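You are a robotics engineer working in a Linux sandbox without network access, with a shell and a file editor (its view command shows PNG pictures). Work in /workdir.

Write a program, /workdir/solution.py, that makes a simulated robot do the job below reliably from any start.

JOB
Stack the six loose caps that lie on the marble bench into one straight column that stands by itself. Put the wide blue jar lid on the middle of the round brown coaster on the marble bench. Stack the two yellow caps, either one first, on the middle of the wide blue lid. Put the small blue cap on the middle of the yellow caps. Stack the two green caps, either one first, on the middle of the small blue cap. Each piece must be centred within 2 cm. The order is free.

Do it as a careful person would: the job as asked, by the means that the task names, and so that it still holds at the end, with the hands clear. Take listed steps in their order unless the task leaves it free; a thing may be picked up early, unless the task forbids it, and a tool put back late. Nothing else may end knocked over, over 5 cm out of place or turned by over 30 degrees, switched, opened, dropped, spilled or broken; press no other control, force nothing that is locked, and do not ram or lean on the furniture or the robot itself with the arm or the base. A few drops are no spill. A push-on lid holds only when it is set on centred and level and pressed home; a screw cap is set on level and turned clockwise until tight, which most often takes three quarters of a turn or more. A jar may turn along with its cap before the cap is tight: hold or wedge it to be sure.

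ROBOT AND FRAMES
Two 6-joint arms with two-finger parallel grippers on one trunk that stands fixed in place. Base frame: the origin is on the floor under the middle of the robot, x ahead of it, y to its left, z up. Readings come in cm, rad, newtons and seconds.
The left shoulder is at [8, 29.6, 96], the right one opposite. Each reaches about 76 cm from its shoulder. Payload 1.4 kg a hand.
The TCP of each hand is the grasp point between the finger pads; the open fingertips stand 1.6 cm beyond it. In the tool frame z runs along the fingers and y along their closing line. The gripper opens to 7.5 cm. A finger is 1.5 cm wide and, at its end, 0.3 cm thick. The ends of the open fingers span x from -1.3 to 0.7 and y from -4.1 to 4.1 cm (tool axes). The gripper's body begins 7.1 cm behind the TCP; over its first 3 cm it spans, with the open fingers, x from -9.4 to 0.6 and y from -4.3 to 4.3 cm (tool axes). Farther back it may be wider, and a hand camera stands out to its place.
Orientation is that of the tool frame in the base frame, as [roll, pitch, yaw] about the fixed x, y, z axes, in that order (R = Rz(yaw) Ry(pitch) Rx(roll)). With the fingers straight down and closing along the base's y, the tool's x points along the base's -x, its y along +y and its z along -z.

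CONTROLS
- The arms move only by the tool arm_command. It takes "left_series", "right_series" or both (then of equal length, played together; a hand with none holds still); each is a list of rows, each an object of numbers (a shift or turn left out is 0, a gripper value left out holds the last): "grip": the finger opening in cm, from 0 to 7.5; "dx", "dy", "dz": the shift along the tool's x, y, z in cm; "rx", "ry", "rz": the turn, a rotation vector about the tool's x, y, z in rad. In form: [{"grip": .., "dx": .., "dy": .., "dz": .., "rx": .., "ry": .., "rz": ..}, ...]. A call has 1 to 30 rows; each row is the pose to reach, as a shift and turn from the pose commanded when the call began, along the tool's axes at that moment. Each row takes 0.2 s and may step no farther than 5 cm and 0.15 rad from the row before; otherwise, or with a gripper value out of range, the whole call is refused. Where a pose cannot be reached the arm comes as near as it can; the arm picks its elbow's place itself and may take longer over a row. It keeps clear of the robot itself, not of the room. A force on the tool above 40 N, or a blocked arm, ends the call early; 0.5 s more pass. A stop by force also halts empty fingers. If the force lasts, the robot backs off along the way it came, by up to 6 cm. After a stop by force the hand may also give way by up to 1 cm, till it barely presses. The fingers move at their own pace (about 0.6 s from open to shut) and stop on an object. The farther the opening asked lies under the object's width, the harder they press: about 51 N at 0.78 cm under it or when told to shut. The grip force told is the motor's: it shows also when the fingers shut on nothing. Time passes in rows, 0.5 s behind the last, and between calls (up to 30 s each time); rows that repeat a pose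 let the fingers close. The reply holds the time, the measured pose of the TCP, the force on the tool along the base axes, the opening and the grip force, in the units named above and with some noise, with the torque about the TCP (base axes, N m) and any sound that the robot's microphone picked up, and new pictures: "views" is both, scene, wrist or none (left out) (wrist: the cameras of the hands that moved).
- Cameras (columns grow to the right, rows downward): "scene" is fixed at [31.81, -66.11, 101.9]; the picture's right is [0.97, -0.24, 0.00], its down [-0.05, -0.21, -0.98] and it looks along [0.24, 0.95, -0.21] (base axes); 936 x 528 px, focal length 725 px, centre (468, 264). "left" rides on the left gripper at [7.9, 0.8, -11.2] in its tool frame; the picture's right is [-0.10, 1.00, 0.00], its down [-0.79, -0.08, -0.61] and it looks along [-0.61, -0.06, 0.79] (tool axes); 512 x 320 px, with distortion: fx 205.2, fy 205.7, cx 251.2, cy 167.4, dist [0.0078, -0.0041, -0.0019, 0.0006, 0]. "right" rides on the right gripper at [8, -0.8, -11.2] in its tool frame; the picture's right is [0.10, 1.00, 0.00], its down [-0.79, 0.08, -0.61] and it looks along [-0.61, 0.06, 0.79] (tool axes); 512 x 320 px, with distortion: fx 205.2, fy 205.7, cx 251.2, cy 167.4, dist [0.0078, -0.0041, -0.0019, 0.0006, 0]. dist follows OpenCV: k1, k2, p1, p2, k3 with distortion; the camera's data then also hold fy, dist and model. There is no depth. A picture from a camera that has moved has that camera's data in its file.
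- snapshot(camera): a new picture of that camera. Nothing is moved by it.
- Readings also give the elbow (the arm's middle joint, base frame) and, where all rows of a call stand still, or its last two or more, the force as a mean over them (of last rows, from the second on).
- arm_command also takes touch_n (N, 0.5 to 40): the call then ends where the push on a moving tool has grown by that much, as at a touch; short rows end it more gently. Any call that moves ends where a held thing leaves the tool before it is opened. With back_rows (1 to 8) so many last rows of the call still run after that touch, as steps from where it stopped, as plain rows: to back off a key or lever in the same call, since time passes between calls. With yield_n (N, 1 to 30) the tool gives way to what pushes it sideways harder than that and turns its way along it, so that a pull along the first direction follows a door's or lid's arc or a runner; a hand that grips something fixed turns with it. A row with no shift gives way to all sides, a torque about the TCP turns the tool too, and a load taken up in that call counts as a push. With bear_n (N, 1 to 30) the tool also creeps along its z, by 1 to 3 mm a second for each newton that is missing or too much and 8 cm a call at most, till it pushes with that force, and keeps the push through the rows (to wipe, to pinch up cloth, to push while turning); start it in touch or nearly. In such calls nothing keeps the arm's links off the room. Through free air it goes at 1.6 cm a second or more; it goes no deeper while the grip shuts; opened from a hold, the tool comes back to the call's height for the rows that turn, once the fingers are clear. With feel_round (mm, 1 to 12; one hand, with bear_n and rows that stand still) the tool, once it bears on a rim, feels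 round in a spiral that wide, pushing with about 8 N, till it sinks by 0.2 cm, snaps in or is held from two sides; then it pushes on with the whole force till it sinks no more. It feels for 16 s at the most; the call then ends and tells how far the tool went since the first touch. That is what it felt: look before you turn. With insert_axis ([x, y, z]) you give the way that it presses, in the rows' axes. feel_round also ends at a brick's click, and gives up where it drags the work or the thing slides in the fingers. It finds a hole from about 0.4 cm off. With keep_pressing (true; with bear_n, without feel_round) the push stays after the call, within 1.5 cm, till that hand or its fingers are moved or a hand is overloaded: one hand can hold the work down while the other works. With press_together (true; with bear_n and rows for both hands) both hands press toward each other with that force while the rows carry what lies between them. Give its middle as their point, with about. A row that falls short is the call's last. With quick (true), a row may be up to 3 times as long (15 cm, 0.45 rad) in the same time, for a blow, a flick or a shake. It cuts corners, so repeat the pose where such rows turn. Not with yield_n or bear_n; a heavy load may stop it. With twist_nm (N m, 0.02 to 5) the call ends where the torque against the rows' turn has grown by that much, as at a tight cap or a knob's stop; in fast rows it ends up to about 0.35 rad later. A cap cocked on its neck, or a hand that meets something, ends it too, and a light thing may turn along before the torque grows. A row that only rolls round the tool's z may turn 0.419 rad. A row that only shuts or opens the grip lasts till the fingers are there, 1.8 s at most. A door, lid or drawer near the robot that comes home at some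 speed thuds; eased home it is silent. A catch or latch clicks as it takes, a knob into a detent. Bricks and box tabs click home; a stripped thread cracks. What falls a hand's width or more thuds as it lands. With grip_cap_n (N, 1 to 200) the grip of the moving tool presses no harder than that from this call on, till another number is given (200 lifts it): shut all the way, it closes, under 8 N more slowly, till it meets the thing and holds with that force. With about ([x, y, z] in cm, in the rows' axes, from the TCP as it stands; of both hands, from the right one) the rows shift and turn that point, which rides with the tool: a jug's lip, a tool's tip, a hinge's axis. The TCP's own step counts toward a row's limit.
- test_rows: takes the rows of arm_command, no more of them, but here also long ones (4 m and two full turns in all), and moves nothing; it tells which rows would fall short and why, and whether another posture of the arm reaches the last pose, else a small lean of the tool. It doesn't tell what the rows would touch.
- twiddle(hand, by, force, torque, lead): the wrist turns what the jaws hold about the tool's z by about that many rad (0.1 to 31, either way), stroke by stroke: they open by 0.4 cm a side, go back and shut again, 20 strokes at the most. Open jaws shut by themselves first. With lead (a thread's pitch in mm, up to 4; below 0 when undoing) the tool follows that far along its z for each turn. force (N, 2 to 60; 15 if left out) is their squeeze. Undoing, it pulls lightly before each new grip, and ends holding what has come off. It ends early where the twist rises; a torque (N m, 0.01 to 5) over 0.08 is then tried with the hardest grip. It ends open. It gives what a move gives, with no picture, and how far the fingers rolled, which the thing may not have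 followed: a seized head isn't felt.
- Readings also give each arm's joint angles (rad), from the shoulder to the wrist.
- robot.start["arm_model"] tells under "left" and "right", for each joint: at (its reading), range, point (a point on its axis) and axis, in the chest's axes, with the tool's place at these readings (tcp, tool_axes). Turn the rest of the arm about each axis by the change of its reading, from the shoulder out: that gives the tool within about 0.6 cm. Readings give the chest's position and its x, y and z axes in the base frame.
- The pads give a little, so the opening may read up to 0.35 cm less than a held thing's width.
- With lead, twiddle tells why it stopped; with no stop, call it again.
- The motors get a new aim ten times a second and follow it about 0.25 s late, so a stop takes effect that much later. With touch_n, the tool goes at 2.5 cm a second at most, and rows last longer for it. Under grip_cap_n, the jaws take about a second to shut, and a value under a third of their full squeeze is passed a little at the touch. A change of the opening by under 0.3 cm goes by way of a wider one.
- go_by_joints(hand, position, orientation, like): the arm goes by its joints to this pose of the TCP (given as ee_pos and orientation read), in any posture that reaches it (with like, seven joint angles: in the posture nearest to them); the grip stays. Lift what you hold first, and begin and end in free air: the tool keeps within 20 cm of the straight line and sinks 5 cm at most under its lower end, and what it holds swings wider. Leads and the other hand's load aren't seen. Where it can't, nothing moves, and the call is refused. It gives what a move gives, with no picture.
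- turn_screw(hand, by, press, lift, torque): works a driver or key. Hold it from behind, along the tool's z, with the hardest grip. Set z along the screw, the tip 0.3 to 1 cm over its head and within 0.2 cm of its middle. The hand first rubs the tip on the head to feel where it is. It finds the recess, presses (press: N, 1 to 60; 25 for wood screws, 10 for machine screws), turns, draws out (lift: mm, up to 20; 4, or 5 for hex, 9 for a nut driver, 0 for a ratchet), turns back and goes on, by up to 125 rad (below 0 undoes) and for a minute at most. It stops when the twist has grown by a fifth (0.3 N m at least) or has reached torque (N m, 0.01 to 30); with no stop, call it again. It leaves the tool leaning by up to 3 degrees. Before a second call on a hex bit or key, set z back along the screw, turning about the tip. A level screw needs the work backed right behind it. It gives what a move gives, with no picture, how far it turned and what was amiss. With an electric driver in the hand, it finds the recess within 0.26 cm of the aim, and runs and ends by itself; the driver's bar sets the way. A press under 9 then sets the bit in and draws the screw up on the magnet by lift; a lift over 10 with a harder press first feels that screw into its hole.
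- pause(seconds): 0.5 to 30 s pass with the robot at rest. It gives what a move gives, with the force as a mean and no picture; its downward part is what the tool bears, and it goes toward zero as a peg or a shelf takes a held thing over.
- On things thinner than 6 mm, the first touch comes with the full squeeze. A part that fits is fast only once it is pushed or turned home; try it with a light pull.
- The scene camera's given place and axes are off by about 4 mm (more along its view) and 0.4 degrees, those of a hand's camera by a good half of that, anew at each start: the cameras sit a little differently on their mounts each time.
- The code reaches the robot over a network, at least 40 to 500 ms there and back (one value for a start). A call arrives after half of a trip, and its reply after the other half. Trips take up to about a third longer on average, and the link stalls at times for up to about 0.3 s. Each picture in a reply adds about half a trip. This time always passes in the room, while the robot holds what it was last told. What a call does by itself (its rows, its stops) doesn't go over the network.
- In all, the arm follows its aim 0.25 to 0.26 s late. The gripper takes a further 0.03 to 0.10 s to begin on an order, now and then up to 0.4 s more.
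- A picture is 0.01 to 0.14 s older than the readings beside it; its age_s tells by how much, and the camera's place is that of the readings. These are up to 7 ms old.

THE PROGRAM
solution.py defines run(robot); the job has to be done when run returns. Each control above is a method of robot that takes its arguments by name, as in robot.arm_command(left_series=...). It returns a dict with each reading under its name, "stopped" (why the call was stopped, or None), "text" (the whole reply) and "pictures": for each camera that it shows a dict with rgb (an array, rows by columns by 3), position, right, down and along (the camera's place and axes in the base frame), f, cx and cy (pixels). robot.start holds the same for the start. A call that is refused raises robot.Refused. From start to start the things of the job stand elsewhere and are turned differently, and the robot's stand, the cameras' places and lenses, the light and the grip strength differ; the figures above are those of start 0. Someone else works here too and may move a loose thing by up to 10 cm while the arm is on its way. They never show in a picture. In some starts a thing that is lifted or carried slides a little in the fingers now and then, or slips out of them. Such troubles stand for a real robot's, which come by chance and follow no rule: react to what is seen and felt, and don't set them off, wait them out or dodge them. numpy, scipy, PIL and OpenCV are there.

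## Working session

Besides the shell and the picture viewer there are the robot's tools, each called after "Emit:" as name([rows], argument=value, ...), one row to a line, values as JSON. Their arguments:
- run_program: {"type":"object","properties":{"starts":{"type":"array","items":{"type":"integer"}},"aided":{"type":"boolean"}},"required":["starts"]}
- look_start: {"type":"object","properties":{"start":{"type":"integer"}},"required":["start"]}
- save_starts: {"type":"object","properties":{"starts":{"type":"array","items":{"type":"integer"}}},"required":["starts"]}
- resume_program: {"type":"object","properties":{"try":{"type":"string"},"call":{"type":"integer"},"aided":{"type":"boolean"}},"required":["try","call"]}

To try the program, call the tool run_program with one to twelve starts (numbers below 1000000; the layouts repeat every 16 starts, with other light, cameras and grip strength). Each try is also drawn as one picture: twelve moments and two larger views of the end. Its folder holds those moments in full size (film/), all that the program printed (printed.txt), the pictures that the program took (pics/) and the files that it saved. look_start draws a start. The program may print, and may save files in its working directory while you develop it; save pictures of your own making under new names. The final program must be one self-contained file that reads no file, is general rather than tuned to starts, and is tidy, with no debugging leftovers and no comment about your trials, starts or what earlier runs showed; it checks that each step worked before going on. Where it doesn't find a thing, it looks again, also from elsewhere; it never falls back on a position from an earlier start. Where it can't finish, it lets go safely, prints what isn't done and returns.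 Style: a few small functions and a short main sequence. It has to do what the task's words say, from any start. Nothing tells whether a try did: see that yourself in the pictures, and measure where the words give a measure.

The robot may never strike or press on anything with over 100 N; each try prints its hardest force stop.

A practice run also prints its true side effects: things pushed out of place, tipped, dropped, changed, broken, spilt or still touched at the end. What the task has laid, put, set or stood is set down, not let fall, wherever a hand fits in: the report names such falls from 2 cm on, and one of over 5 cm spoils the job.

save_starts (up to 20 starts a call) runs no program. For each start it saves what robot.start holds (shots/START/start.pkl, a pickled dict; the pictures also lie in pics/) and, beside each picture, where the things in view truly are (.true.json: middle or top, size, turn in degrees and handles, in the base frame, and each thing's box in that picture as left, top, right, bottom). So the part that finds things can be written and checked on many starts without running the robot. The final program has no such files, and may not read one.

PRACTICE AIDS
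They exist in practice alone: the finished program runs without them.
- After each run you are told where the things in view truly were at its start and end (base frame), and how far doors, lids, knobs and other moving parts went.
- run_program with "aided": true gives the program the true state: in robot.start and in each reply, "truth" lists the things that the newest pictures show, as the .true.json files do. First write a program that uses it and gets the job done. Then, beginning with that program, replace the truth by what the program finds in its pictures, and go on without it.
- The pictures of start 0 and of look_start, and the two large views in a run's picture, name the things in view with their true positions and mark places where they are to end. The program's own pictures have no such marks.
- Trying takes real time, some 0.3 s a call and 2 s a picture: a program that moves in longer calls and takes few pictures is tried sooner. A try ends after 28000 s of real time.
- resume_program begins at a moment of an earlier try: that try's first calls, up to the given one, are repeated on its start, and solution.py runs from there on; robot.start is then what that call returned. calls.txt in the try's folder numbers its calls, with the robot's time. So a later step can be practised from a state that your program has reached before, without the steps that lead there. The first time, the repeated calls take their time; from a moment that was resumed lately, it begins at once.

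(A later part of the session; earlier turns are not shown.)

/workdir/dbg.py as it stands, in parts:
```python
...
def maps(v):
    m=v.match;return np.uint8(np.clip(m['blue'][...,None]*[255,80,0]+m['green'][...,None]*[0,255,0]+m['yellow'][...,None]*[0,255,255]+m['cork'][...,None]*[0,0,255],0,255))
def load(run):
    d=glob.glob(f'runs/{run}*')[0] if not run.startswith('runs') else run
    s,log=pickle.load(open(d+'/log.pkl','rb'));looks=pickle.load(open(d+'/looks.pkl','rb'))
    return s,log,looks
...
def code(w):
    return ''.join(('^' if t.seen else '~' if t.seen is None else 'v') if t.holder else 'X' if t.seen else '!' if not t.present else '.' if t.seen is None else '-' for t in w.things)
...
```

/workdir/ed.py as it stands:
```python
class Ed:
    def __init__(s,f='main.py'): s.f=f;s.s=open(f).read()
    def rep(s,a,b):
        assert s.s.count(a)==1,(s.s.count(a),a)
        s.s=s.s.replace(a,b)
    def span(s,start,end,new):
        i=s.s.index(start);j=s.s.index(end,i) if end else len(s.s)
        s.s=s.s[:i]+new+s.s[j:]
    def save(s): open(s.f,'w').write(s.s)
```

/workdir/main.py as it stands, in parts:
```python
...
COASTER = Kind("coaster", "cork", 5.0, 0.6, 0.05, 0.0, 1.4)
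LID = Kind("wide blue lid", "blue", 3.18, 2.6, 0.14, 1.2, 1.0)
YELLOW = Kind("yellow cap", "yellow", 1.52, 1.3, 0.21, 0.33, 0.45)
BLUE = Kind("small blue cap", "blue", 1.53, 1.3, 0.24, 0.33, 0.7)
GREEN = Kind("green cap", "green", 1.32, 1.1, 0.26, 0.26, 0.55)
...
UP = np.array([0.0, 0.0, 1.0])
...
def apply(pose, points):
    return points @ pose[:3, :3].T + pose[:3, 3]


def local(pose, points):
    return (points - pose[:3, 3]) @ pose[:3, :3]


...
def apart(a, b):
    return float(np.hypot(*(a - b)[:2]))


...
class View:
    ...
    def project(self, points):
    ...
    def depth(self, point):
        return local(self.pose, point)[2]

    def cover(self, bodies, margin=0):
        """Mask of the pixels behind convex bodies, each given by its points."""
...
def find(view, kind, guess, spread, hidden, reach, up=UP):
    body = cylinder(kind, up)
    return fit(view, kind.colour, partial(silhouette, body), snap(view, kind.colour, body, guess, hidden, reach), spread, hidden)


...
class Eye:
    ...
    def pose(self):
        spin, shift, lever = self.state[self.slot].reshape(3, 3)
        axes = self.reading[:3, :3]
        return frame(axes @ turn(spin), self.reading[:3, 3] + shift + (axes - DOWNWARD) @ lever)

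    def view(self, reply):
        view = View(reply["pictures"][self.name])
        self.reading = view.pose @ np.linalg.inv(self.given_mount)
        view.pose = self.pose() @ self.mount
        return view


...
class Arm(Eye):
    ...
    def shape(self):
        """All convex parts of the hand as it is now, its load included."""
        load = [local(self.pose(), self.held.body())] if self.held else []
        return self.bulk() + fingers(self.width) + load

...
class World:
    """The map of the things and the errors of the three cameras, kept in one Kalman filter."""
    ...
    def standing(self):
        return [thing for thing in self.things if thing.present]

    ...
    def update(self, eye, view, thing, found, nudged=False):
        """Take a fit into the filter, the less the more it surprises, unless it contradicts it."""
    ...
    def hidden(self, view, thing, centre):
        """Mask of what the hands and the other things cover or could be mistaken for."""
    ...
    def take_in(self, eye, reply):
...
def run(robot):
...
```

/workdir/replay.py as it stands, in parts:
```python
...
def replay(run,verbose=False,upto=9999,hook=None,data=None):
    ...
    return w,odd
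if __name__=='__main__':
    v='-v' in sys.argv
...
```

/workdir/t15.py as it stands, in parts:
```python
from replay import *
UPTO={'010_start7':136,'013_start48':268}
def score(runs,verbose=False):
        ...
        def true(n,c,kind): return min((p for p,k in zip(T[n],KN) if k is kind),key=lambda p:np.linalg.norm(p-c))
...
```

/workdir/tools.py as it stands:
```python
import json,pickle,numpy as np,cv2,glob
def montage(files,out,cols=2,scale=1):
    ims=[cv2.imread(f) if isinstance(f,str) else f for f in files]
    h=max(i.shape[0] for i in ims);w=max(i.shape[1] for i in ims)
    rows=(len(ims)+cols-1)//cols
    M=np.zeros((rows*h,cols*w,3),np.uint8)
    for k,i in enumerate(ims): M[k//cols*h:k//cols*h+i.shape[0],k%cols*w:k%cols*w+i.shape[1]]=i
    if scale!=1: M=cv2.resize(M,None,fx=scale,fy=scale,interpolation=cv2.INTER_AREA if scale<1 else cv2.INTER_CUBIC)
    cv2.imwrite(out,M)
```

View /workdir/v/a.png

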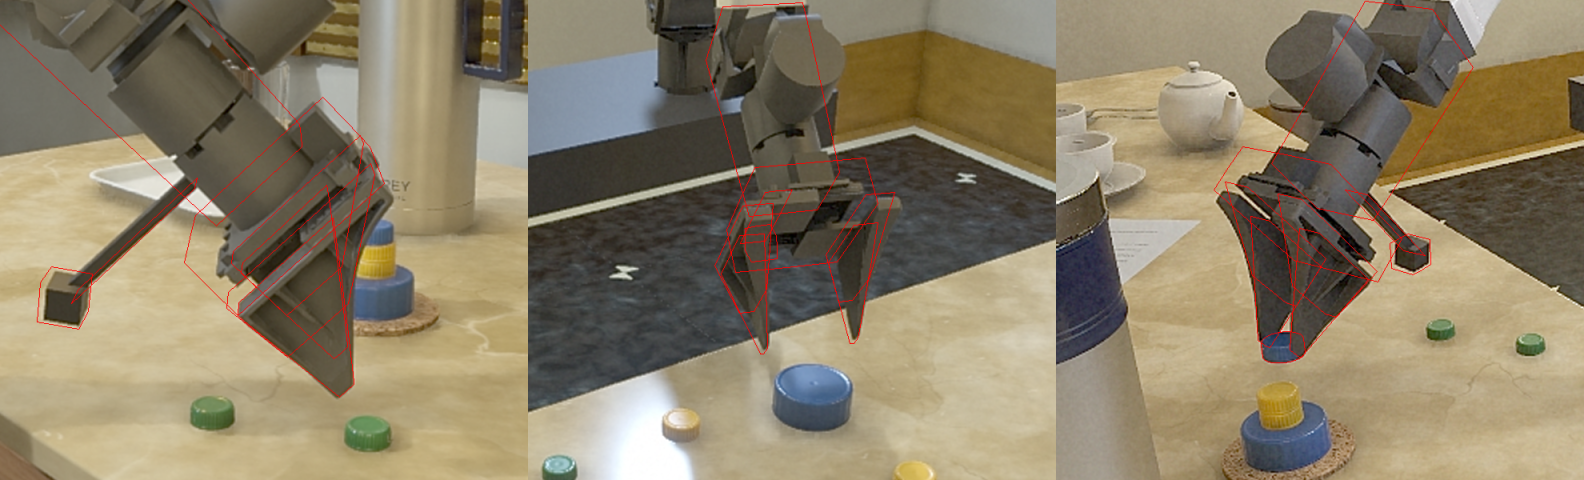

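Emit:
save_starts(starts=[1000,1001,1002,1003,1004,1005,1006,1007,1008,1009,1010,1011,1012,1013,1014,1015,1016,1017,1018,1019])

```text
shots/1000: start.pkl, pics/000_scene.true.json, pics/000_right.true.json, pics/000_left.true.json
shots/1001: start.pkl, pics/000_scene.true.json, pics/000_right.true.json, pics/000_left.true.json
shots/1002: start.pkl, pics/000_scene.true.json, pics/000_right.true.json, pics/000_left.true.json
shots/1003: start.pkl, pics/000_scene.true.json, pics/000_right.true.json, pics/000_left.true.json
shots/1004: start.pkl, pics/000_scene.true.json, pics/000_right.true.json, pics/000_left.true.json
shots/1005: start.pkl, pics/000_scene.true.json, pics/000_right.true.json, pics/000_left.true.json
shots/1006: start.pkl, pics/000_scene.true.json, pics/000_right.true.json, pics/000_left.true.json
shots/1007: start.pkl, pics/000_scene.true.json, pics/000_right.true.json, pics/000_left.true.json
shots/1008: start.pkl, pics/000_scene.true.json, pics/000_right.true.json, pics/000_left.true.json
shots/1009: start.pkl, pics/000_scene.true.json, pics/000_right.true.json, pics/000_left.true.json
shots/1010: start.pkl, pics/000_scene.true.json, pics/000_right.true.json, pics/000_left.true.json
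shots/1011: start.pkl, pics/000_scene.true.json, pics/000_right.true.json, pics/000_left.true.json
shots/1012: start.pkl, pics/000_scene.true.json, pics/000_right.true.json, pics/000_left.true.json
shots/1013: start.pkl, pics/000_scene.true.json, pics/000_right.true.json, pics/000_left.true.json
shots/1014: start.pkl, pics/000_scene.true.json, pics/000_right.true.json, pics/000_left.true.json
shots/1015: start.pkl, pics/000_scene.true.json, pics/000_right.true.json, pics/000_left.true.json
shots/1016: start.pkl, pics/000_scene.true.json, pics/000_right.true.json, pics/000_left.true.json
shots/1017: start.pkl, pics/000_scene.true.json, pics/000_right.true.json, pics/000_left.true.json
shots/1018: start.pkl, pics/000_scene.true.json, pics/000_right.true.json, pics/000_left.true.json
shots/1019: start.pkl, pics/000_scene.true.json, pics/000_right.true.json, pics/000_left.true.json
```

Emit:
save_starts(starts=[1020,1021,1022,1023,1024,1025,1026,1027,1028,1029,1030,1031,1032,1033,1034,1035,1036,1037,1038,1039])

```text
shots/1020: start.pkl, pics/000_scene.true.json, pics/000_right.true.json, pics/000_left.true.json
shots/1021: start.pkl, pics/000_scene.true.json, pics/000_right.true.json, pics/000_left.true.json
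shots/1022: start.pkl, pics/000_scene.true.json, pics/000_right.true.json, pics/000_left.true.json
shots/1023: start.pkl, pics/000_scene.true.json, pics/000_right.true.json, pics/000_left.true.json
shots/1024: start.pkl, pics/000_scene.true.json, pics/000_right.true.json, pics/000_left.true.json
shots/1025: start.pkl, pics/000_scene.true.json, pics/000_right.true.json, pics/000_left.true.json
shots/1026: start.pkl, pics/000_scene.true.json, pics/000_right.true.json, pics/000_left.true.json
shots/1027: start.pkl, pics/000_scene.true.json, pics/000_right.true.json, pics/000_left.true.json
shots/1028: start.pkl, pics/000_scene.true.json, pics/000_right.true.json, pics/000_left.true.json
shots/1029: start.pkl, pics/000_scene.true.json, pics/000_right.true.json, pics/000_left.true.json
shots/1030: start.pkl, pics/000_scene.true.json, pics/000_right.true.json, pics/000_left.true.json
shots/1031: start.pkl, pics/000_scene.true.json, pics/000_right.true.json, pics/000_left.true.json
shots/1032: start.pkl, pics/000_scene.true.json, pics/000_right.true.json, pics/000_left.true.json
shots/1033: start.pkl, pics/000_scene.true.json, pics/000_right.true.json, pics/000_left.true.json
shots/1034: start.pkl, pics/000_scene.true.json, pics/000_right.true.json, pics/000_left.true.json
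shots/1035: start.pkl, pics/000_scene.true.json, pics/000_right.true.json, pics/000_left.true.json
shots/1036: start.pkl, pics/000_scene.true.json, pics/000_right.true.json, pics/000_left.true.json
shots/1037: start.pkl, pics/000_scene.true.json, pics/000_right.true.json, pics/000_left.true.json
shots/1038: start.pkl, pics/000_scene.true.json, pics/000_right.true.json, pics/000_left.true.json
shots/1039: start.pkl, pics/000_scene.true.json, pics/000_right.true.json, pics/000_left.true.json
```

Emit:
save_starts(starts=[1040,1041,1042,1043,1044,1045,1046,1047,1048,1049,1050,1051,1052,1053,1054,1055,1056,1057,1058,1059])

```text
shots/1040: start.pkl, pics/000_scene.true.json, pics/000_right.true.json, pics/000_left.true.json
shots/1041: start.pkl, pics/000_scene.true.json, pics/000_right.true.json, pics/000_left.true.json
shots/1042: start.pkl, pics/000_scene.true.json, pics/000_right.true.json, pics/000_left.true.json
shots/1043: start.pkl, pics/000_scene.true.json, pics/000_right.true.json, pics/000_left.true.json
shots/1044: start.pkl, pics/000_scene.true.json, pics/000_right.true.json, pics/000_left.true.json
shots/1045: start.pkl, pics/000_scene.true.json, pics/000_right.true.json, pics/000_left.true.json
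shots/1046: start.pkl, pics/000_scene.true.json, pics/000_right.true.json, pics/000_left.true.json
shots/1047: start.pkl, pics/000_scene.true.json, pics/000_right.true.json, pics/000_left.true.json
shots/1048: start.pkl, pics/000_scene.true.json, pics/000_right.true.json, pics/000_left.true.json
shots/1049: start.pkl, pics/000_scene.true.json, pics/000_right.true.json, pics/000_left.true.json
shots/1050: start.pkl, pics/000_scene.true.json, pics/000_right.true.json, pics/000_left.true.json
shots/1051: start.pkl, pics/000_scene.true.json, pics/000_right.true.json, pics/000_left.true.json
shots/1052: start.pkl, pics/000_scene.true.json, pics/000_right.true.json, pics/000_left.true.json
shots/1053: start.pkl, pics/000_scene.true.json, pics/000_right.true.json, pics/000_left.true.json
shots/1054: start.pkl, pics/000_scene.true.json, pics/000_right.true.json, pics/000_left.true.json
shots/1055: start.pkl, pics/000_scene.true.json, pics/000_right.true.json, pics/000_left.true.json
shots/1056: start.pkl, pics/000_scene.true.json, pics/000_right.true.json, pics/000_left.true.json
shots/1057: start.pkl, pics/000_scene.true.json, pics/000_right.true.json, pics/000_left.true.json
shots/1058: start.pkl, pics/000_scene.true.json, pics/000_right.true.json, pics/000_left.true.json
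shots/1059: start.pkl, pics/000_scene.true.json, pics/000_right.true.json, pics/000_left.true.json
```

Emit:
save_starts(starts=[1060,1061,1062,1063,1064,1065,1066,1067,1068,1069,1070,1071,1072,1073,1074,1075,1076,1077,1078,1079])

```text
shots/1060: start.pkl, pics/000_scene.true.json, pics/000_right.true.json, pics/000_left.true.json
shots/1061: start.pkl, pics/000_scene.true.json, pics/000_right.true.json, pics/000_left.true.json
shots/1062: start.pkl, pics/000_scene.true.json, pics/000_right.true.json, pics/000_left.true.json
shots/1063: start.pkl, pics/000_scene.true.json, pics/000_right.true.json, pics/000_left.true.json
shots/1064: start.pkl, pics/000_scene.true.json, pics/000_right.true.json, pics/000_left.true.json
shots/1065: start.pkl, pics/000_scene.true.json, pics/000_right.true.json, pics/000_left.true.json
shots/1066: start.pkl, pics/000_scene.true.json, pics/000_right.true.json, pics/000_left.true.json
shots/1067: start.pkl, pics/000_scene.true.json, pics/000_right.true.json, pics/000_left.true.json
shots/1068: start.pkl, pics/000_scene.true.json, pics/000_right.true.json, pics/000_left.true.json
shots/1069: start.pkl, pics/000_scene.true.json, pics/000_right.true.json, pics/000_left.true.json
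shots/1070: start.pkl, pics/000_scene.true.json, pics/000_right.true.json, pics/000_left.true.json
shots/1071: start.pkl, pics/000_scene.true.json, pics/000_right.true.json, pics/000_left.true.json
shots/1072: start.pkl, pics/000_scene.true.json, pics/000_right.true.json, pics/000_left.true.json
shots/1073: start.pkl, pics/000_scene.true.json, pics/000_right.true.json, pics/000_left.true.json
shots/1074: start.pkl, pics/000_scene.true.json, pics/000_right.true.json, pics/000_left.true.json
shots/1075: start.pkl, pics/000_scene.true.json, pics/000_right.true.json, pics/000_left.true.json
shots/1076: start.pkl, pics/000_scene.true.json, pics/000_right.true.json, pics/000_left.true.json
shots/1077: start.pkl, pics/000_scene.true.json, pics/000_right.true.json, pics/000_left.true.json
shots/1078: start.pkl, pics/000_scene.true.json, pics/000_right.true.json, pics/000_left.true.json
shots/1079: start.pkl, pics/000_scene.true.json, pics/000_right.true.json, pics/000_left.true.json
```

```bash
cd /workdir && cat t7.py; head -c 700 shots/1000/pics/000_scene.true.json
```

```text
import pickle,types,json,sys,time
from main import *
np.set_printoptions(precision=2,suppress=True,linewidth=200)
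for i in map(int,sys.argv[1:]):
    s=pickle.load(open(f'shots/{i}/start.pkl','rb'));w=World(types.SimpleNamespace(start=s));T=[t['centre'] for t in json.load(open(f'shots/{i}/pics/000_scene.true.json'))['things'][:7]]
    o=[]
    for eye in [w.scene]+w.arms:
        w.take_in(eye,s);o.append(''.join('X' if t.seen else '!' if not t.present else '.' if t.seen is None else '-' for t in w.things)+' %.2f'%max(min(apart(t.centre,np.array(c)) for c in T) for t in w.standing()))
    t0=time.time();P=[]
    w.ground=[t.centre for t in w.standing()]
    if w.missing(): print(i,o);continue
    for t in w.things[1:]:
        c=w.column();place=column_place(w,c)
        p=plan_move(w,t,t.centre,place)
        P.append(p and p[0].name[0]+str(round(np.degrees(np.arccos(-p[1][2,2])))));w.put(t,place,.1,.1)
    print(i,o,P,'in %.1f'%apart(w.things[0].centre,w.things[1].centre),round(time.time()-t0,1))
{"time_s": 0.0, "things": [{"name": "lid", "centre": [43.0, 15.0, 73.3], "size": [6.6, 6.5, 2.6], "yaw": -90.0, "tilt": 0, "foot_top_z": [72.0, 74.6], "box": [505, 304, 559, 342]}, {"name": "coaster", "centre": [52.8, -3.3, 72.3], "size": [10.0, 10.0, 0.6], "yaw": 15.0, "tilt": 0, "foot_top_z": [72.0, 72.6], "box": [577, 374, 686, 424]}, {"name": "lid", "centre": [55.0, 15.0, 72.6], "size": [3.2, 3.2, 1.3], "yaw": -90.0, "tilt": 0, "foot_top_z": [72.0, 73.3], "box": [620, 322, 647, 341]}, {"name": "lid", "centre": [40.0, 4.0, 72.6], "size": [3.2, 3.2, 1.3], "yaw": -90.0, "tilt": 0, "foot_top_z": [72.0, 73.3], "box": [486, 350, 515, 372]}, {"name": "lid", "centre": [55.0, -15.0, 72.6], "size"
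```

```bash
cd /workdir && cat > t26.py <<'EOF'
"""per-thing fit quality on start pictures (scene camera), with crops of the worst"""
from dbg import *
import os
KN=[LID,COASTER,YELLOW,YELLOW,BLUE,GREEN,GREEN];R=[];bad=[]
S=[f'shots/{i}' for i in sorted(map(int,os.listdir('shots')))]
for d in S:
    s=pickle.load(open(d+'/start.pkl','rb'));w=World(types.SimpleNamespace(start=s));J=json.load(open(d+'/pics/000_scene.true.json'))['things']
    T=[np.array(t['centre']) for t in J if t['name'] in('lid','coaster')]
    w.take_in(w.scene,s);c=code(w);err=max(min(apart(t.centre,p) for p,k in zip(T,KN) if k is t.kind) for t in w.standing())
    if '!' in c or err>2.5: bad.append(f'{d[6:]}:{c}:{err:.1f}')
    v=w.scene.view(s);v.hands=np.maximum(*(v.cover([apply(a.pose(),p) for p in a.shape()],4) for a in w.arms))
    for p,k in zip(T,KN):
        t=min((t for t in w.things if t.kind is k),key=lambda t:apart(t.centre,p));g=t.centre if apart(t.centre,p)<2.5 else p
        f=find(v,k,g,3,w.hidden(v,t,g),8)
        if f.visible>.5:
            c=np.int32(v.project(f.centre)[0]);r=int(max(24,k.radius*v.focal[0]/v.depth(f.centre)*1.3));cut=lambda im:cv2.resize(cv2.copyMakeBorder(im,200,200,200,200,0)[c[1]+200-r:c[1]+200+r,c[0]+200-r:c[0]+200+r],(130,130),interpolation=cv2.INTER_CUBIC)
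            im=np.vstack([cut(np.uint8(v.rgb[...,::-1])),cut(maps(v))]);cv2.putText(im,f'{d[6:]} {f.agreeing:.2f}',(2,12),0,.45,(0,0,255));R.append((f.agreeing,k.name,im))
print(len(S),bad)
for k in set(KN): a=np.array([r[0] for r in R if r[1]==k.name]);print(k.name,len(a),np.percentile(a,[0,1,5,20,50]))
R.sort(key=lambda r:r[0]);montage([r[2] for r in R[:36]],'v/a.png',12,1)
EOF
time python t26.py
```

```text
96 ['5:XXX!XXX:0.5', '1009:!XXXXXX:0.9', '1015:XXX!XXX:0.5', '1023:XXX!XXX:0.3', '1031:XXX!XXX:0.7', '1034:XXX!XXX:0.7', '1044:XXXXXX!:0.5', '1055:XXXXXXX:2.5', '1057:XXXXXX!:0.1', '1059:XXX!XXX:0.7', '1068:XXXXXX!:1.8', '1070:!XX!!XX:1.4', '1077:XXX!XXX:0.6', '1079:XXX!XXX:0.8']
coaster 96 [0.59 0.62 0.7  0.78 0.86]
yellow cap 192 [0.   0.49 0.67 0.92 0.97]
green cap 192 [0.31 0.49 0.81 0.91 0.97]
small blue cap 96 [0.48 0.81 0.89 0.95 0.98]
wide blue lid 96 [0.78 0.9  0.92 0.97 1.  ]
real	0m27.848s
user	0m27.120s
sys	0m1.203s
```

View /workdir/v/a.png

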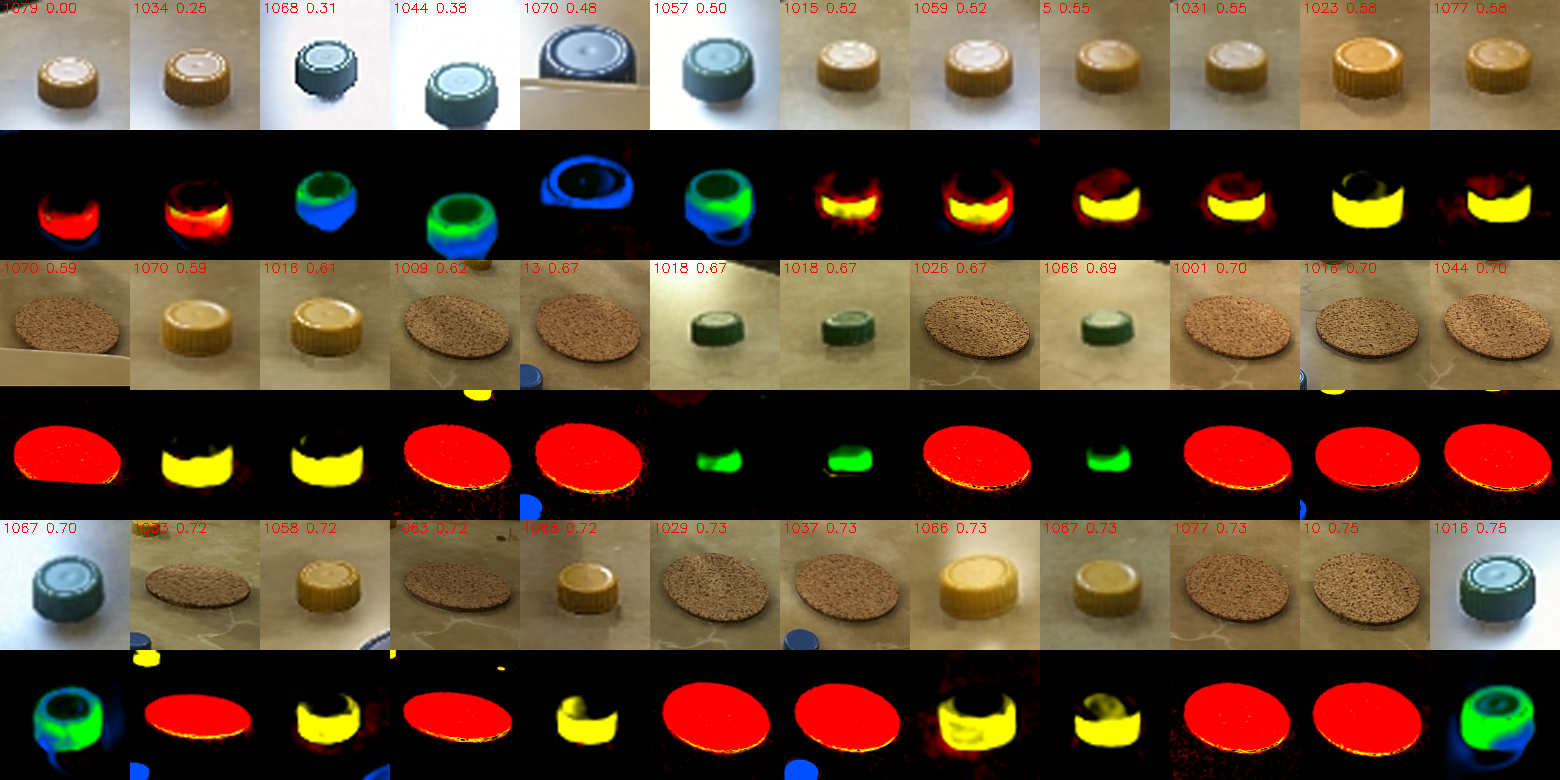

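```bash
cd /workdir && cat > t27.py <<'EOF'
"""worst wrist fits at close range over logged runs"""
from replay import *
from multiprocessing import Pool
def job(run):
    cv2.setNumThreads(1);R=[];of=main.find;cur={}
    def f(view,kind,guess,spread,hidden,reach,up=UP):
        r=of(view,kind,guess,spread,hidden,reach,up)
        if cur['eye']!='scene' and view.depth(guess)<21 and r.visible>.45 and spread!=3 and np.hypot(*local(view.pose,guess)[:2])<7 and tuple(guess) not in cur['done']:
            cur['done'].add(tuple(guess));im=None
            if r.agreeing<.8:
                c=np.int32(view.project(guess)[0]);q=int(kind.radius*view.focal[0]/view.depth(guess)*1.35);cut=lambda im:cv2.resize(cv2.copyMakeBorder(im,200,200,200,200,0)[c[1]+200-q:c[1]+200+q,c[0]+200-q:c[0]+200+q],(130,130),interpolation=cv2.INTER_CUBIC)[::-1,::-1].copy()
                im=np.vstack([cut(np.uint8(view.rgb[...,::-1])),cut(maps(view))]);cv2.putText(im,f"{run[6:8]}:{run[14:]}:{cur['n']} {r.agreeing:.2f}",(2,142),0,.42,(255,255,255))
            R.append((r.agreeing,kind.name,im,run))
        return r
    def hook(w,eye,L,r): cur.update(eye=eye.name,n=L['n'],done=set());w.take_in(eye,r)
    main.find=f
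    try: w,odd=replay(run,False,268 if run.endswith('013_start48') else 200 if run.endswith('016_start50') else 9999,hook)
    finally: main.find=of
    return R,[run[5:]+':'+o[:70] for o in odd if not o.startswith(('6l','0s')) and ('!' in o or '[' in o)][:3]
if __name__=='__main__':
    with Pool(2) as p: X=p.map(job,sorted(glob.glob('runs/'+sys.argv[1])))
    R=sum((x[0] for x in X),[]);print(*[x[1] for x in X if x[1]],sep='\n')
    for k in set(KN): a=np.array([r[0] for r in R if r[1]==k.name]);print(k.name,len(a),np.percentile(a,[0,1,5,20,50]))
    R.sort(key=lambda r:r[0]);cnt={};T=[]
    for r in R:
        cnt[r[3],r[1]]=cnt.get((r[3],r[1]),0)+1
        if cnt[r[3],r[1]]<2 and r[2] is not None: T.append(r[2])
    montage(T[:36],'v/a.png',12,1)
EOF
export OMP_NUM_THREADS=1 OPENBLAS_NUM_THREADS=1; time python t27.py '01[1-6]*' | cut -c1-260
```

```text
["011_start16:178l:..X^...['yellow cap[71.3   7.9  75.85]']", "011_start16:179s:XXX^XXX['yellow cap[72.26  7.52 75.85]']", '011_start16:220l:XXX!X..']
['011_start4:97l:....!!.', "011_start4:101l:....XX.['small blue cap[ 59.99 -14.84  72.64]', 'green cap[ 49.98", "011_start4:114l:....-X.['green cap[ 49.46 -14.08  72.54]']"]
["011_start9:172s:XXXXXXX['small blue cap[57.66  5.43 72.65]', 'green cap[54.75 12."]
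["012_start28:145l:--X--.^['yellow cap[69.13  5.23 75.79]']", "012_start28:148l:.XX-X.^['yellow cap[70.46  4.68 75.82]']"]
["014_start55:43s:XXXX.XX['wide blue lid[69.48 -4.99 73.88]']"]
['014_start60:24l:--X!X.X', '014_start60:26l:.XX!X.X', '014_start60:29l:X^X!X.X']
['016_start52:19s:XXX!XXX', "016_start52:23l:XXXXXXX['yellow cap[45.    4.17 72.65]']"]
["016_start53:35r:XX.X...['wide blue lid[56.53  5.51 73.3 ]']"]
yellow cap 1930 [0.25 0.58 0.7  0.91 1.  ]
small blue cap 900 [0.   0.73 0.91 0.98 1.  ]
coaster 415 [0.52 0.61 0.68 0.77 0.85]
wide blue lid 1034 [0.62 0.75 0.86 0.92 0.98]
green cap 1454 [0.65 0.78 0.85 0.94 0.98]
real	2m55.569s
user	5m7.742s
sys	0m10.556s
```

View /workdir/v/a.png

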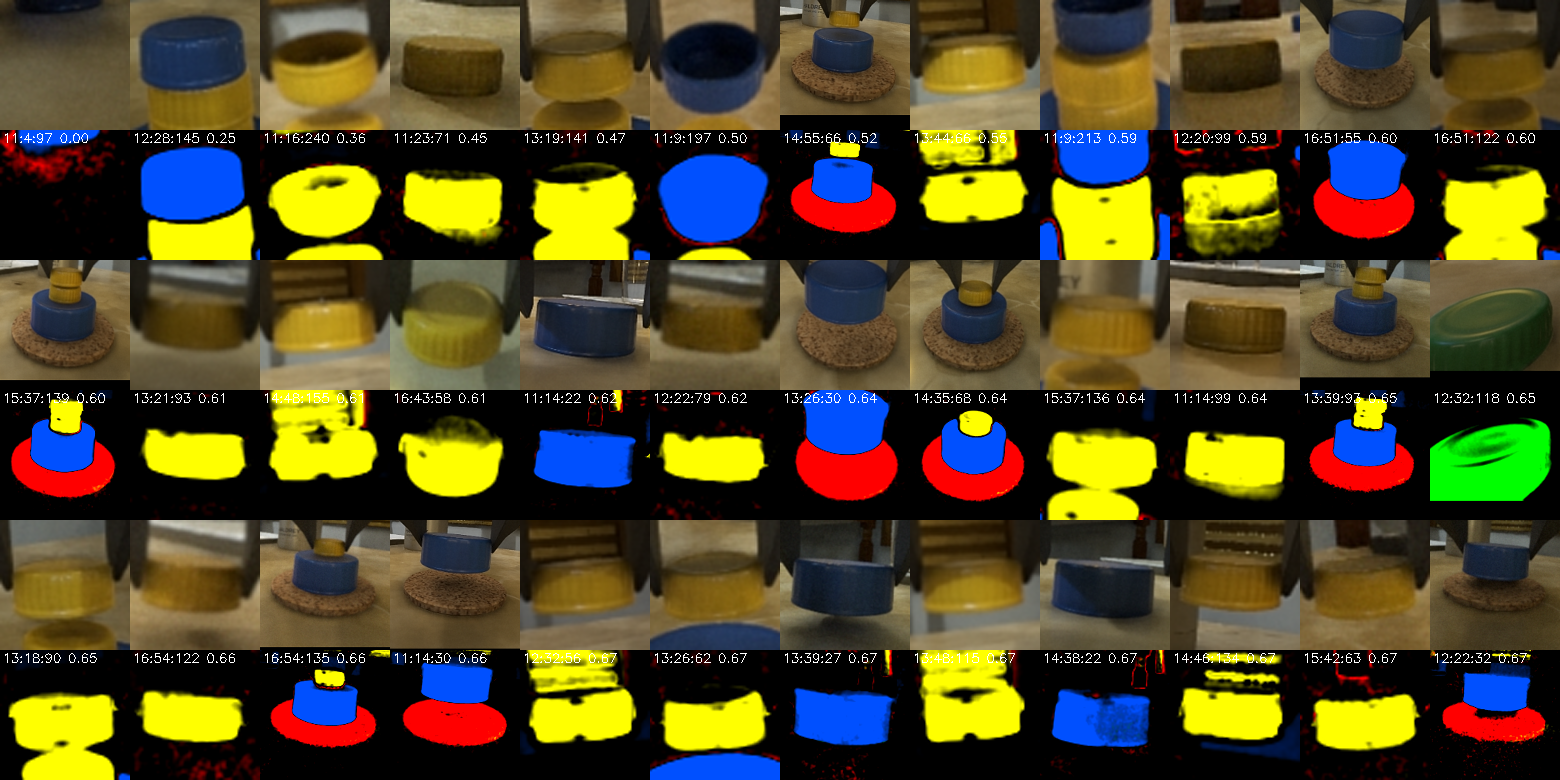

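```bash
cd /workdir && sed -n 1,22p runs/014_start60/trace.txt | cut -c1-130; python dbg.py 014_start60 22 24 | cut -c1-140
```

```text
  look#0 scene CLYYBGG    found C[70.33  5.36 72.3 ] found L[47.67 21.09 73.3 ] found B[59.84 -9.35 72.65] found Y[44.67  9.96 72.
  look#6 left CLYYBGG [42.07 11.4  91.06]   
  look#8 left C.YYBGG [41.9  11.17 86.6 ]   
CAL left [-0.11 -2.2   2.03] [ 0.02  0.11  0.02 -0.79  0.04 -0.  ] mount [  8.05   0.74 -11.06]
  look#12 right CLYYBGG [43.82 -3.7  90.38]   
  look#14 right CLYYBGG [43.69 -3.83 84.63]   
CAL right [ 1.09  3.78 -0.45] [ 0.    0.01 -0.14  1.3  -0.08 -0.6 ] mount [  7.94  -0.88 -10.94]
PICK #14 t=23.6 wide blue lid [47.93 20.01 73.3 ] left tilt 55 swing -0
    grip#18 7.5 -> 7.5
  look#19 scene CLYYBGG    
  look#20 left CLYYBGG [44.91 20.58 78.22]   
    mv#21 miss [1. 0. 2.] q3 2.47
  look#22 left CLY.BGG [45.67 20.51 76.55]   
    mv#23 miss [-0.  1.  1.] q3 2.43
  look#24 left ..Y.B.G [46.54 20.33 75.4 ]   
    mv#25 miss [0. 1. 2.] q3 2.40
  look#26 left .LY.B.G [47.04 20.19 74.44]   
    grip#27 0.0 -> 6.41
  look#29 left C^Y.B.G [47.04 20.24 76.58] load [0.43 0.01 1.29] pitch 55 est-true [-0.18  0.06 -0.  ] tilt 0 
  look#30 scene C^YYBGG  load [0.43 0.01 1.27] pitch 55 est-true [-0.2   0.07 -0.  ] tilt 0 
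SET #30 [70.24  4.8  73.89] tilt 58 swing 0
  look#32 scene C^Y.BGG  load [0.43 0.01 1.27] pitch 55 est-true [-0.13  0.01  0.08] tilt 3 
look 22 left
    wide blue lid guess [47.88 20.03 73.3 ] fit-guess [ 0.07  0.1  -0.03] vis 1.00 agr 1.00 reach 0 depth 1.002
    coaster guess [70.26  4.77 72.29] fit-guess [-0.73  0.8   0.06] vis 0.58 agr 0.92 reach 0 depth 0.978
    small blue cap guess [59.94 -9.85 72.65] fit-guess [ 0.46 -0.46 -0.09] vis 1.00 agr 1.00 reach 0 depth 1.016
    yellow cap guess [44.89  9.08 72.65] fit-guess [-0.05  0.11  0.02] vis 1.00 agr 0.98 reach 0 depth 0.995
    yellow cap guess [59.84 20.05 72.66] fit-guess [0. 0. 0.] vis 0.00 agr 0.00 reach 0 depth 1.000
    green cap guess [44.94 -1.9  72.56] fit-guess [-0.12  0.29  0.05] vis 0.48 agr 1.00 reach 0 depth 0.990
    green cap guess [49.95 -9.89 72.55] fit-guess [ 0.19 -0.31 -0.09] vis 0.61 agr 1.00 reach 0 depth 1.010
  -> XXX.XXX
look 24 left
    wide blue lid guess [47.87 20.06 73.29] fit-guess [ 1.17 -0.08 -0.32] vis 1.00 agr 0.72 reach 0 depth 1.075
    wide blue lid guess [47.87 20.06 73.29] fit-guess [ 1.15 -0.08 -0.31] vis 1.00 agr 0.75 reach 9 depth 1.074
    coaster guess [70.26  4.78 72.29] fit-guess [ 0.07  0.13 -0.04] vis 0.83 agr 0.34 reach 0 depth 1.001
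    coaster guess [70.26  4.78 72.29] fit-guess [ 0.25 -0.02 -0.06] vis 0.81 agr 0.33 reach 4 depth 1.006
    small blue cap guess [59.94 -9.86 72.65] fit-guess [-0.28  0.35  0.06] vis 1.00 agr 0.98 reach 0 depth 0.990
    yellow cap guess [44.9   9.07 72.65] fit-guess [-0.08  0.09 -0.01] vis 1.00 agr 0.89 reach 0 depth 0.993
    yellow cap guess [59.84 20.04 72.66] fit-guess [0. 0. 0.] vis 1.00 agr 0.00 reach 0 depth 1.000
    yellow cap guess [59.84 20.04 72.66] fit-guess [-0.14 -0.57 -0.69] vis 1.00 agr 0.00 reach 5 depth 1.000
    green cap guess [44.94 -1.91 72.56] fit-guess [ 0.    0.01 -0.03] vis 0.28 agr 1.00 reach 0 depth 1.000
    green cap guess [49.95 -9.89 72.54] fit-guess [ 0.22 -0.4  -0.07] vis 0.61 agr 1.00 reach 0 depth 1.013
    wide blue lid guess [45.27 20.93 73.3 ] fit-guess [ 3.78 -0.96 -0.32] vis 1.00 agr 0.73 reach 41 depth 1.317
  -> --X!X.X
```

View /workdir/v/a.png

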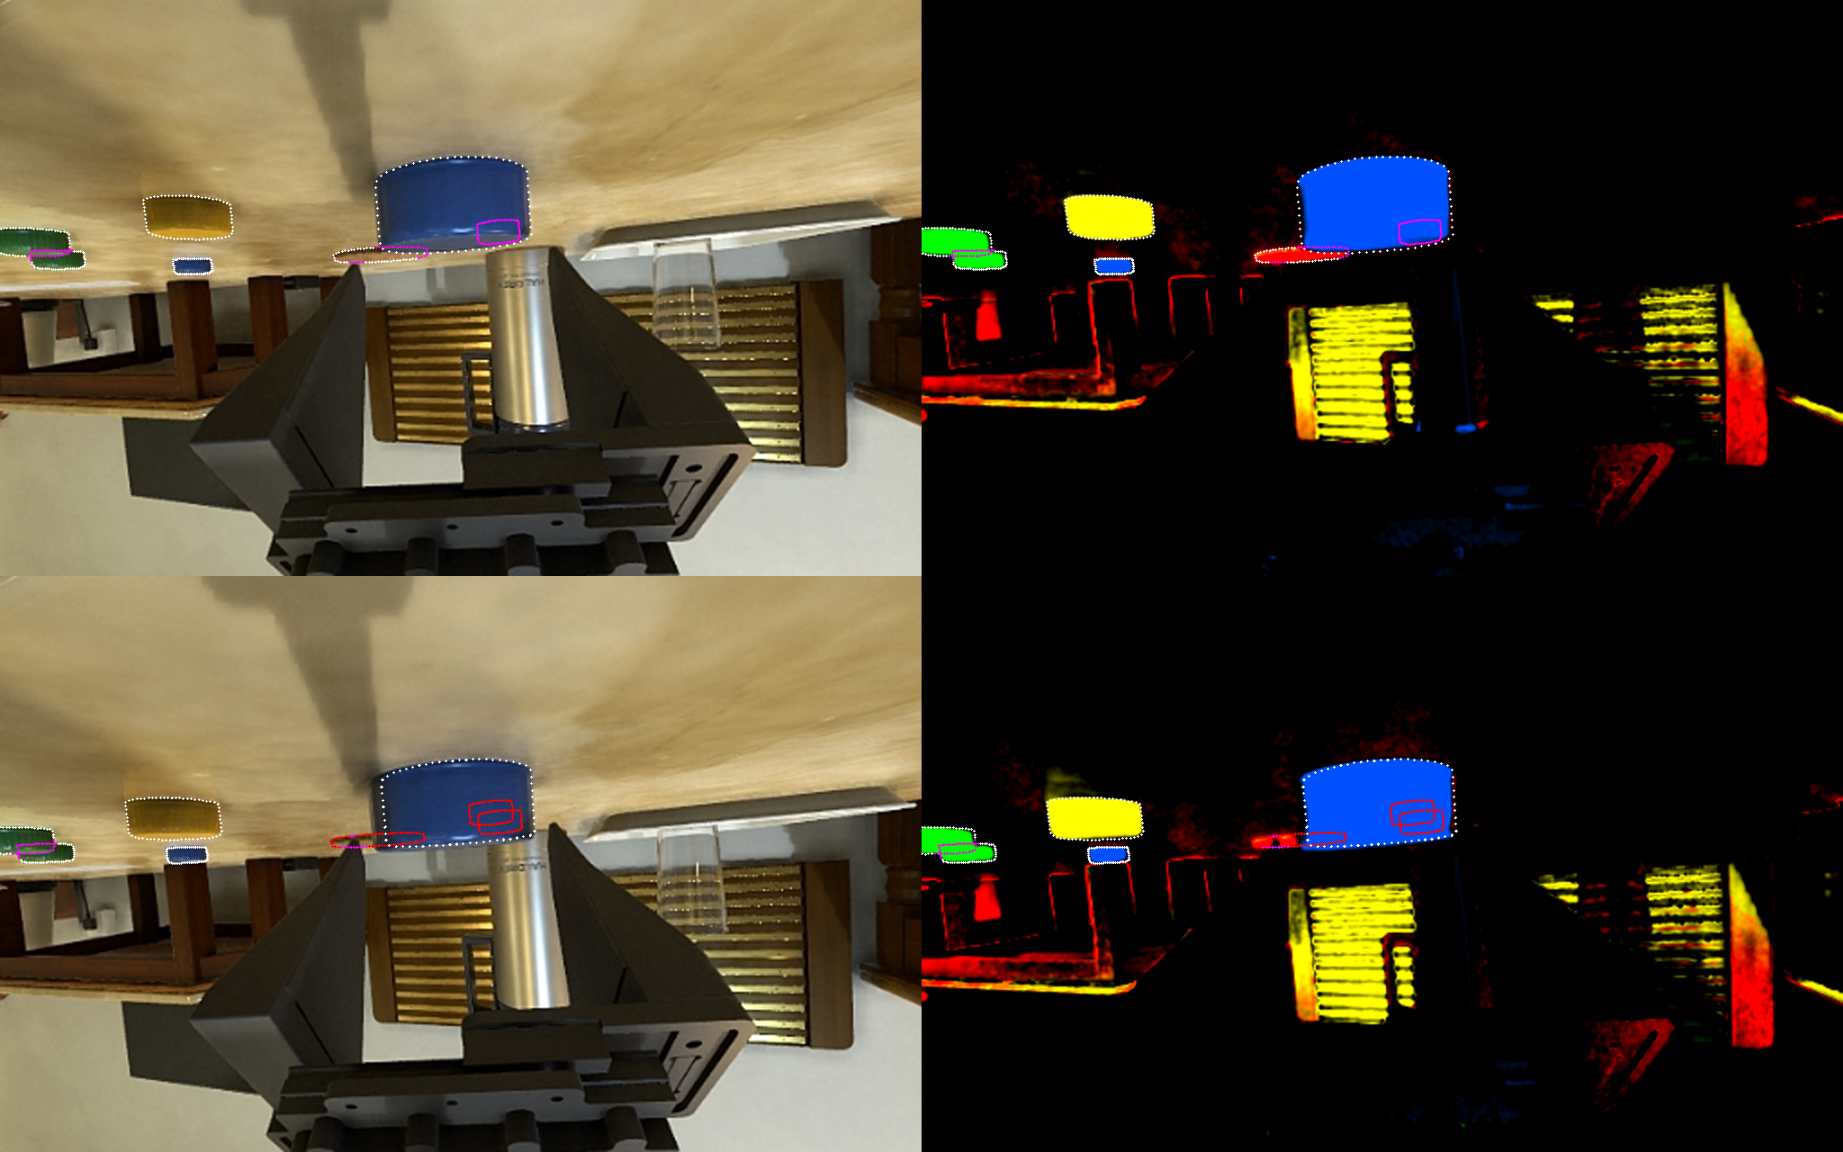

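```bash
cd /workdir && python - <<'EOF'
from ed import Ed
e=Ed()
e.rep('''if t is not thing and t.seen is not False
''','''if t is not thing
''')
e.save()
EOF
export OMP_NUM_THREADS=1 OPENBLAS_NUM_THREADS=1; time python t27.py '01[1-6]*' | cut -c1-260; python replay.py -v runs/013_start48 | sed -n '/^268/,/^285/p;/^271/,/^285/p' | cut -c1-170 | uniq | head
```

```text
["011_start16:178l:..X^...['yellow cap[71.3   7.9  75.85]']", "011_start16:179s:XXX^XXX['yellow cap[72.26  7.52 75.85]']", '011_start16:220l:XXX!X..']
['011_start4:97l:....!!.', "011_start4:101l:....XX.['small blue cap[ 59.99 -14.84  72.64]', 'green cap[ 49.98", "011_start4:114l:....-X.['green cap[ 49.46 -14.08  72.54]']"]
["011_start9:172s:XXXXXXX['small blue cap[57.66  5.44 72.65]', 'green cap[54.75 12."]
["012_start28:145l:.-X.-.^['yellow cap[69.13  5.23 75.79]']", "012_start28:148l:.XX.X.^['yellow cap[70.45  4.69 75.81]']"]
["014_start55:43s:XXXX.XX['wide blue lid[69.48 -4.99 73.88]']"]
['016_start52:19s:XXX!XXX', "016_start52:23l:XXXXXXX['yellow cap[45.    4.17 72.65]']"]
["016_start53:35r:XX.X...['wide blue lid[56.53  5.51 73.3 ]']"]
yellow cap 1928 [0.36 0.58 0.7  0.91 1.  ]
small blue cap 900 [0.   0.77 0.91 0.98 1.  ]
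green cap 1454 [0.65 0.78 0.85 0.94 0.98]
wide blue lid 1034 [0.62 0.75 0.86 0.92 0.98]
coaster 415 [0.52 0.61 0.68 0.77 0.85]
271 scene XXXXXX! ['small blue cap[65.02 10.65 72.65]', 'green cap[64.55  8.47 72.54]']
272 left .XXX..! 
276 left .XXX..! 
277 scene XXXXXX! 
279 scene XXXXXX! 
280 left XX..XX! ['small blue cap[65.78  8.37 73.92]']
284 scene XXXXXX! 
285 right .XXXXX! 
real	2m43.065s
user	4m48.122s
sys	0m8.917s
```

```bash
cd /workdir && cp main.py main_v5.py && cat main.py dev.py > solution.py && python -c "import solution"
```

```text
(no output)
```

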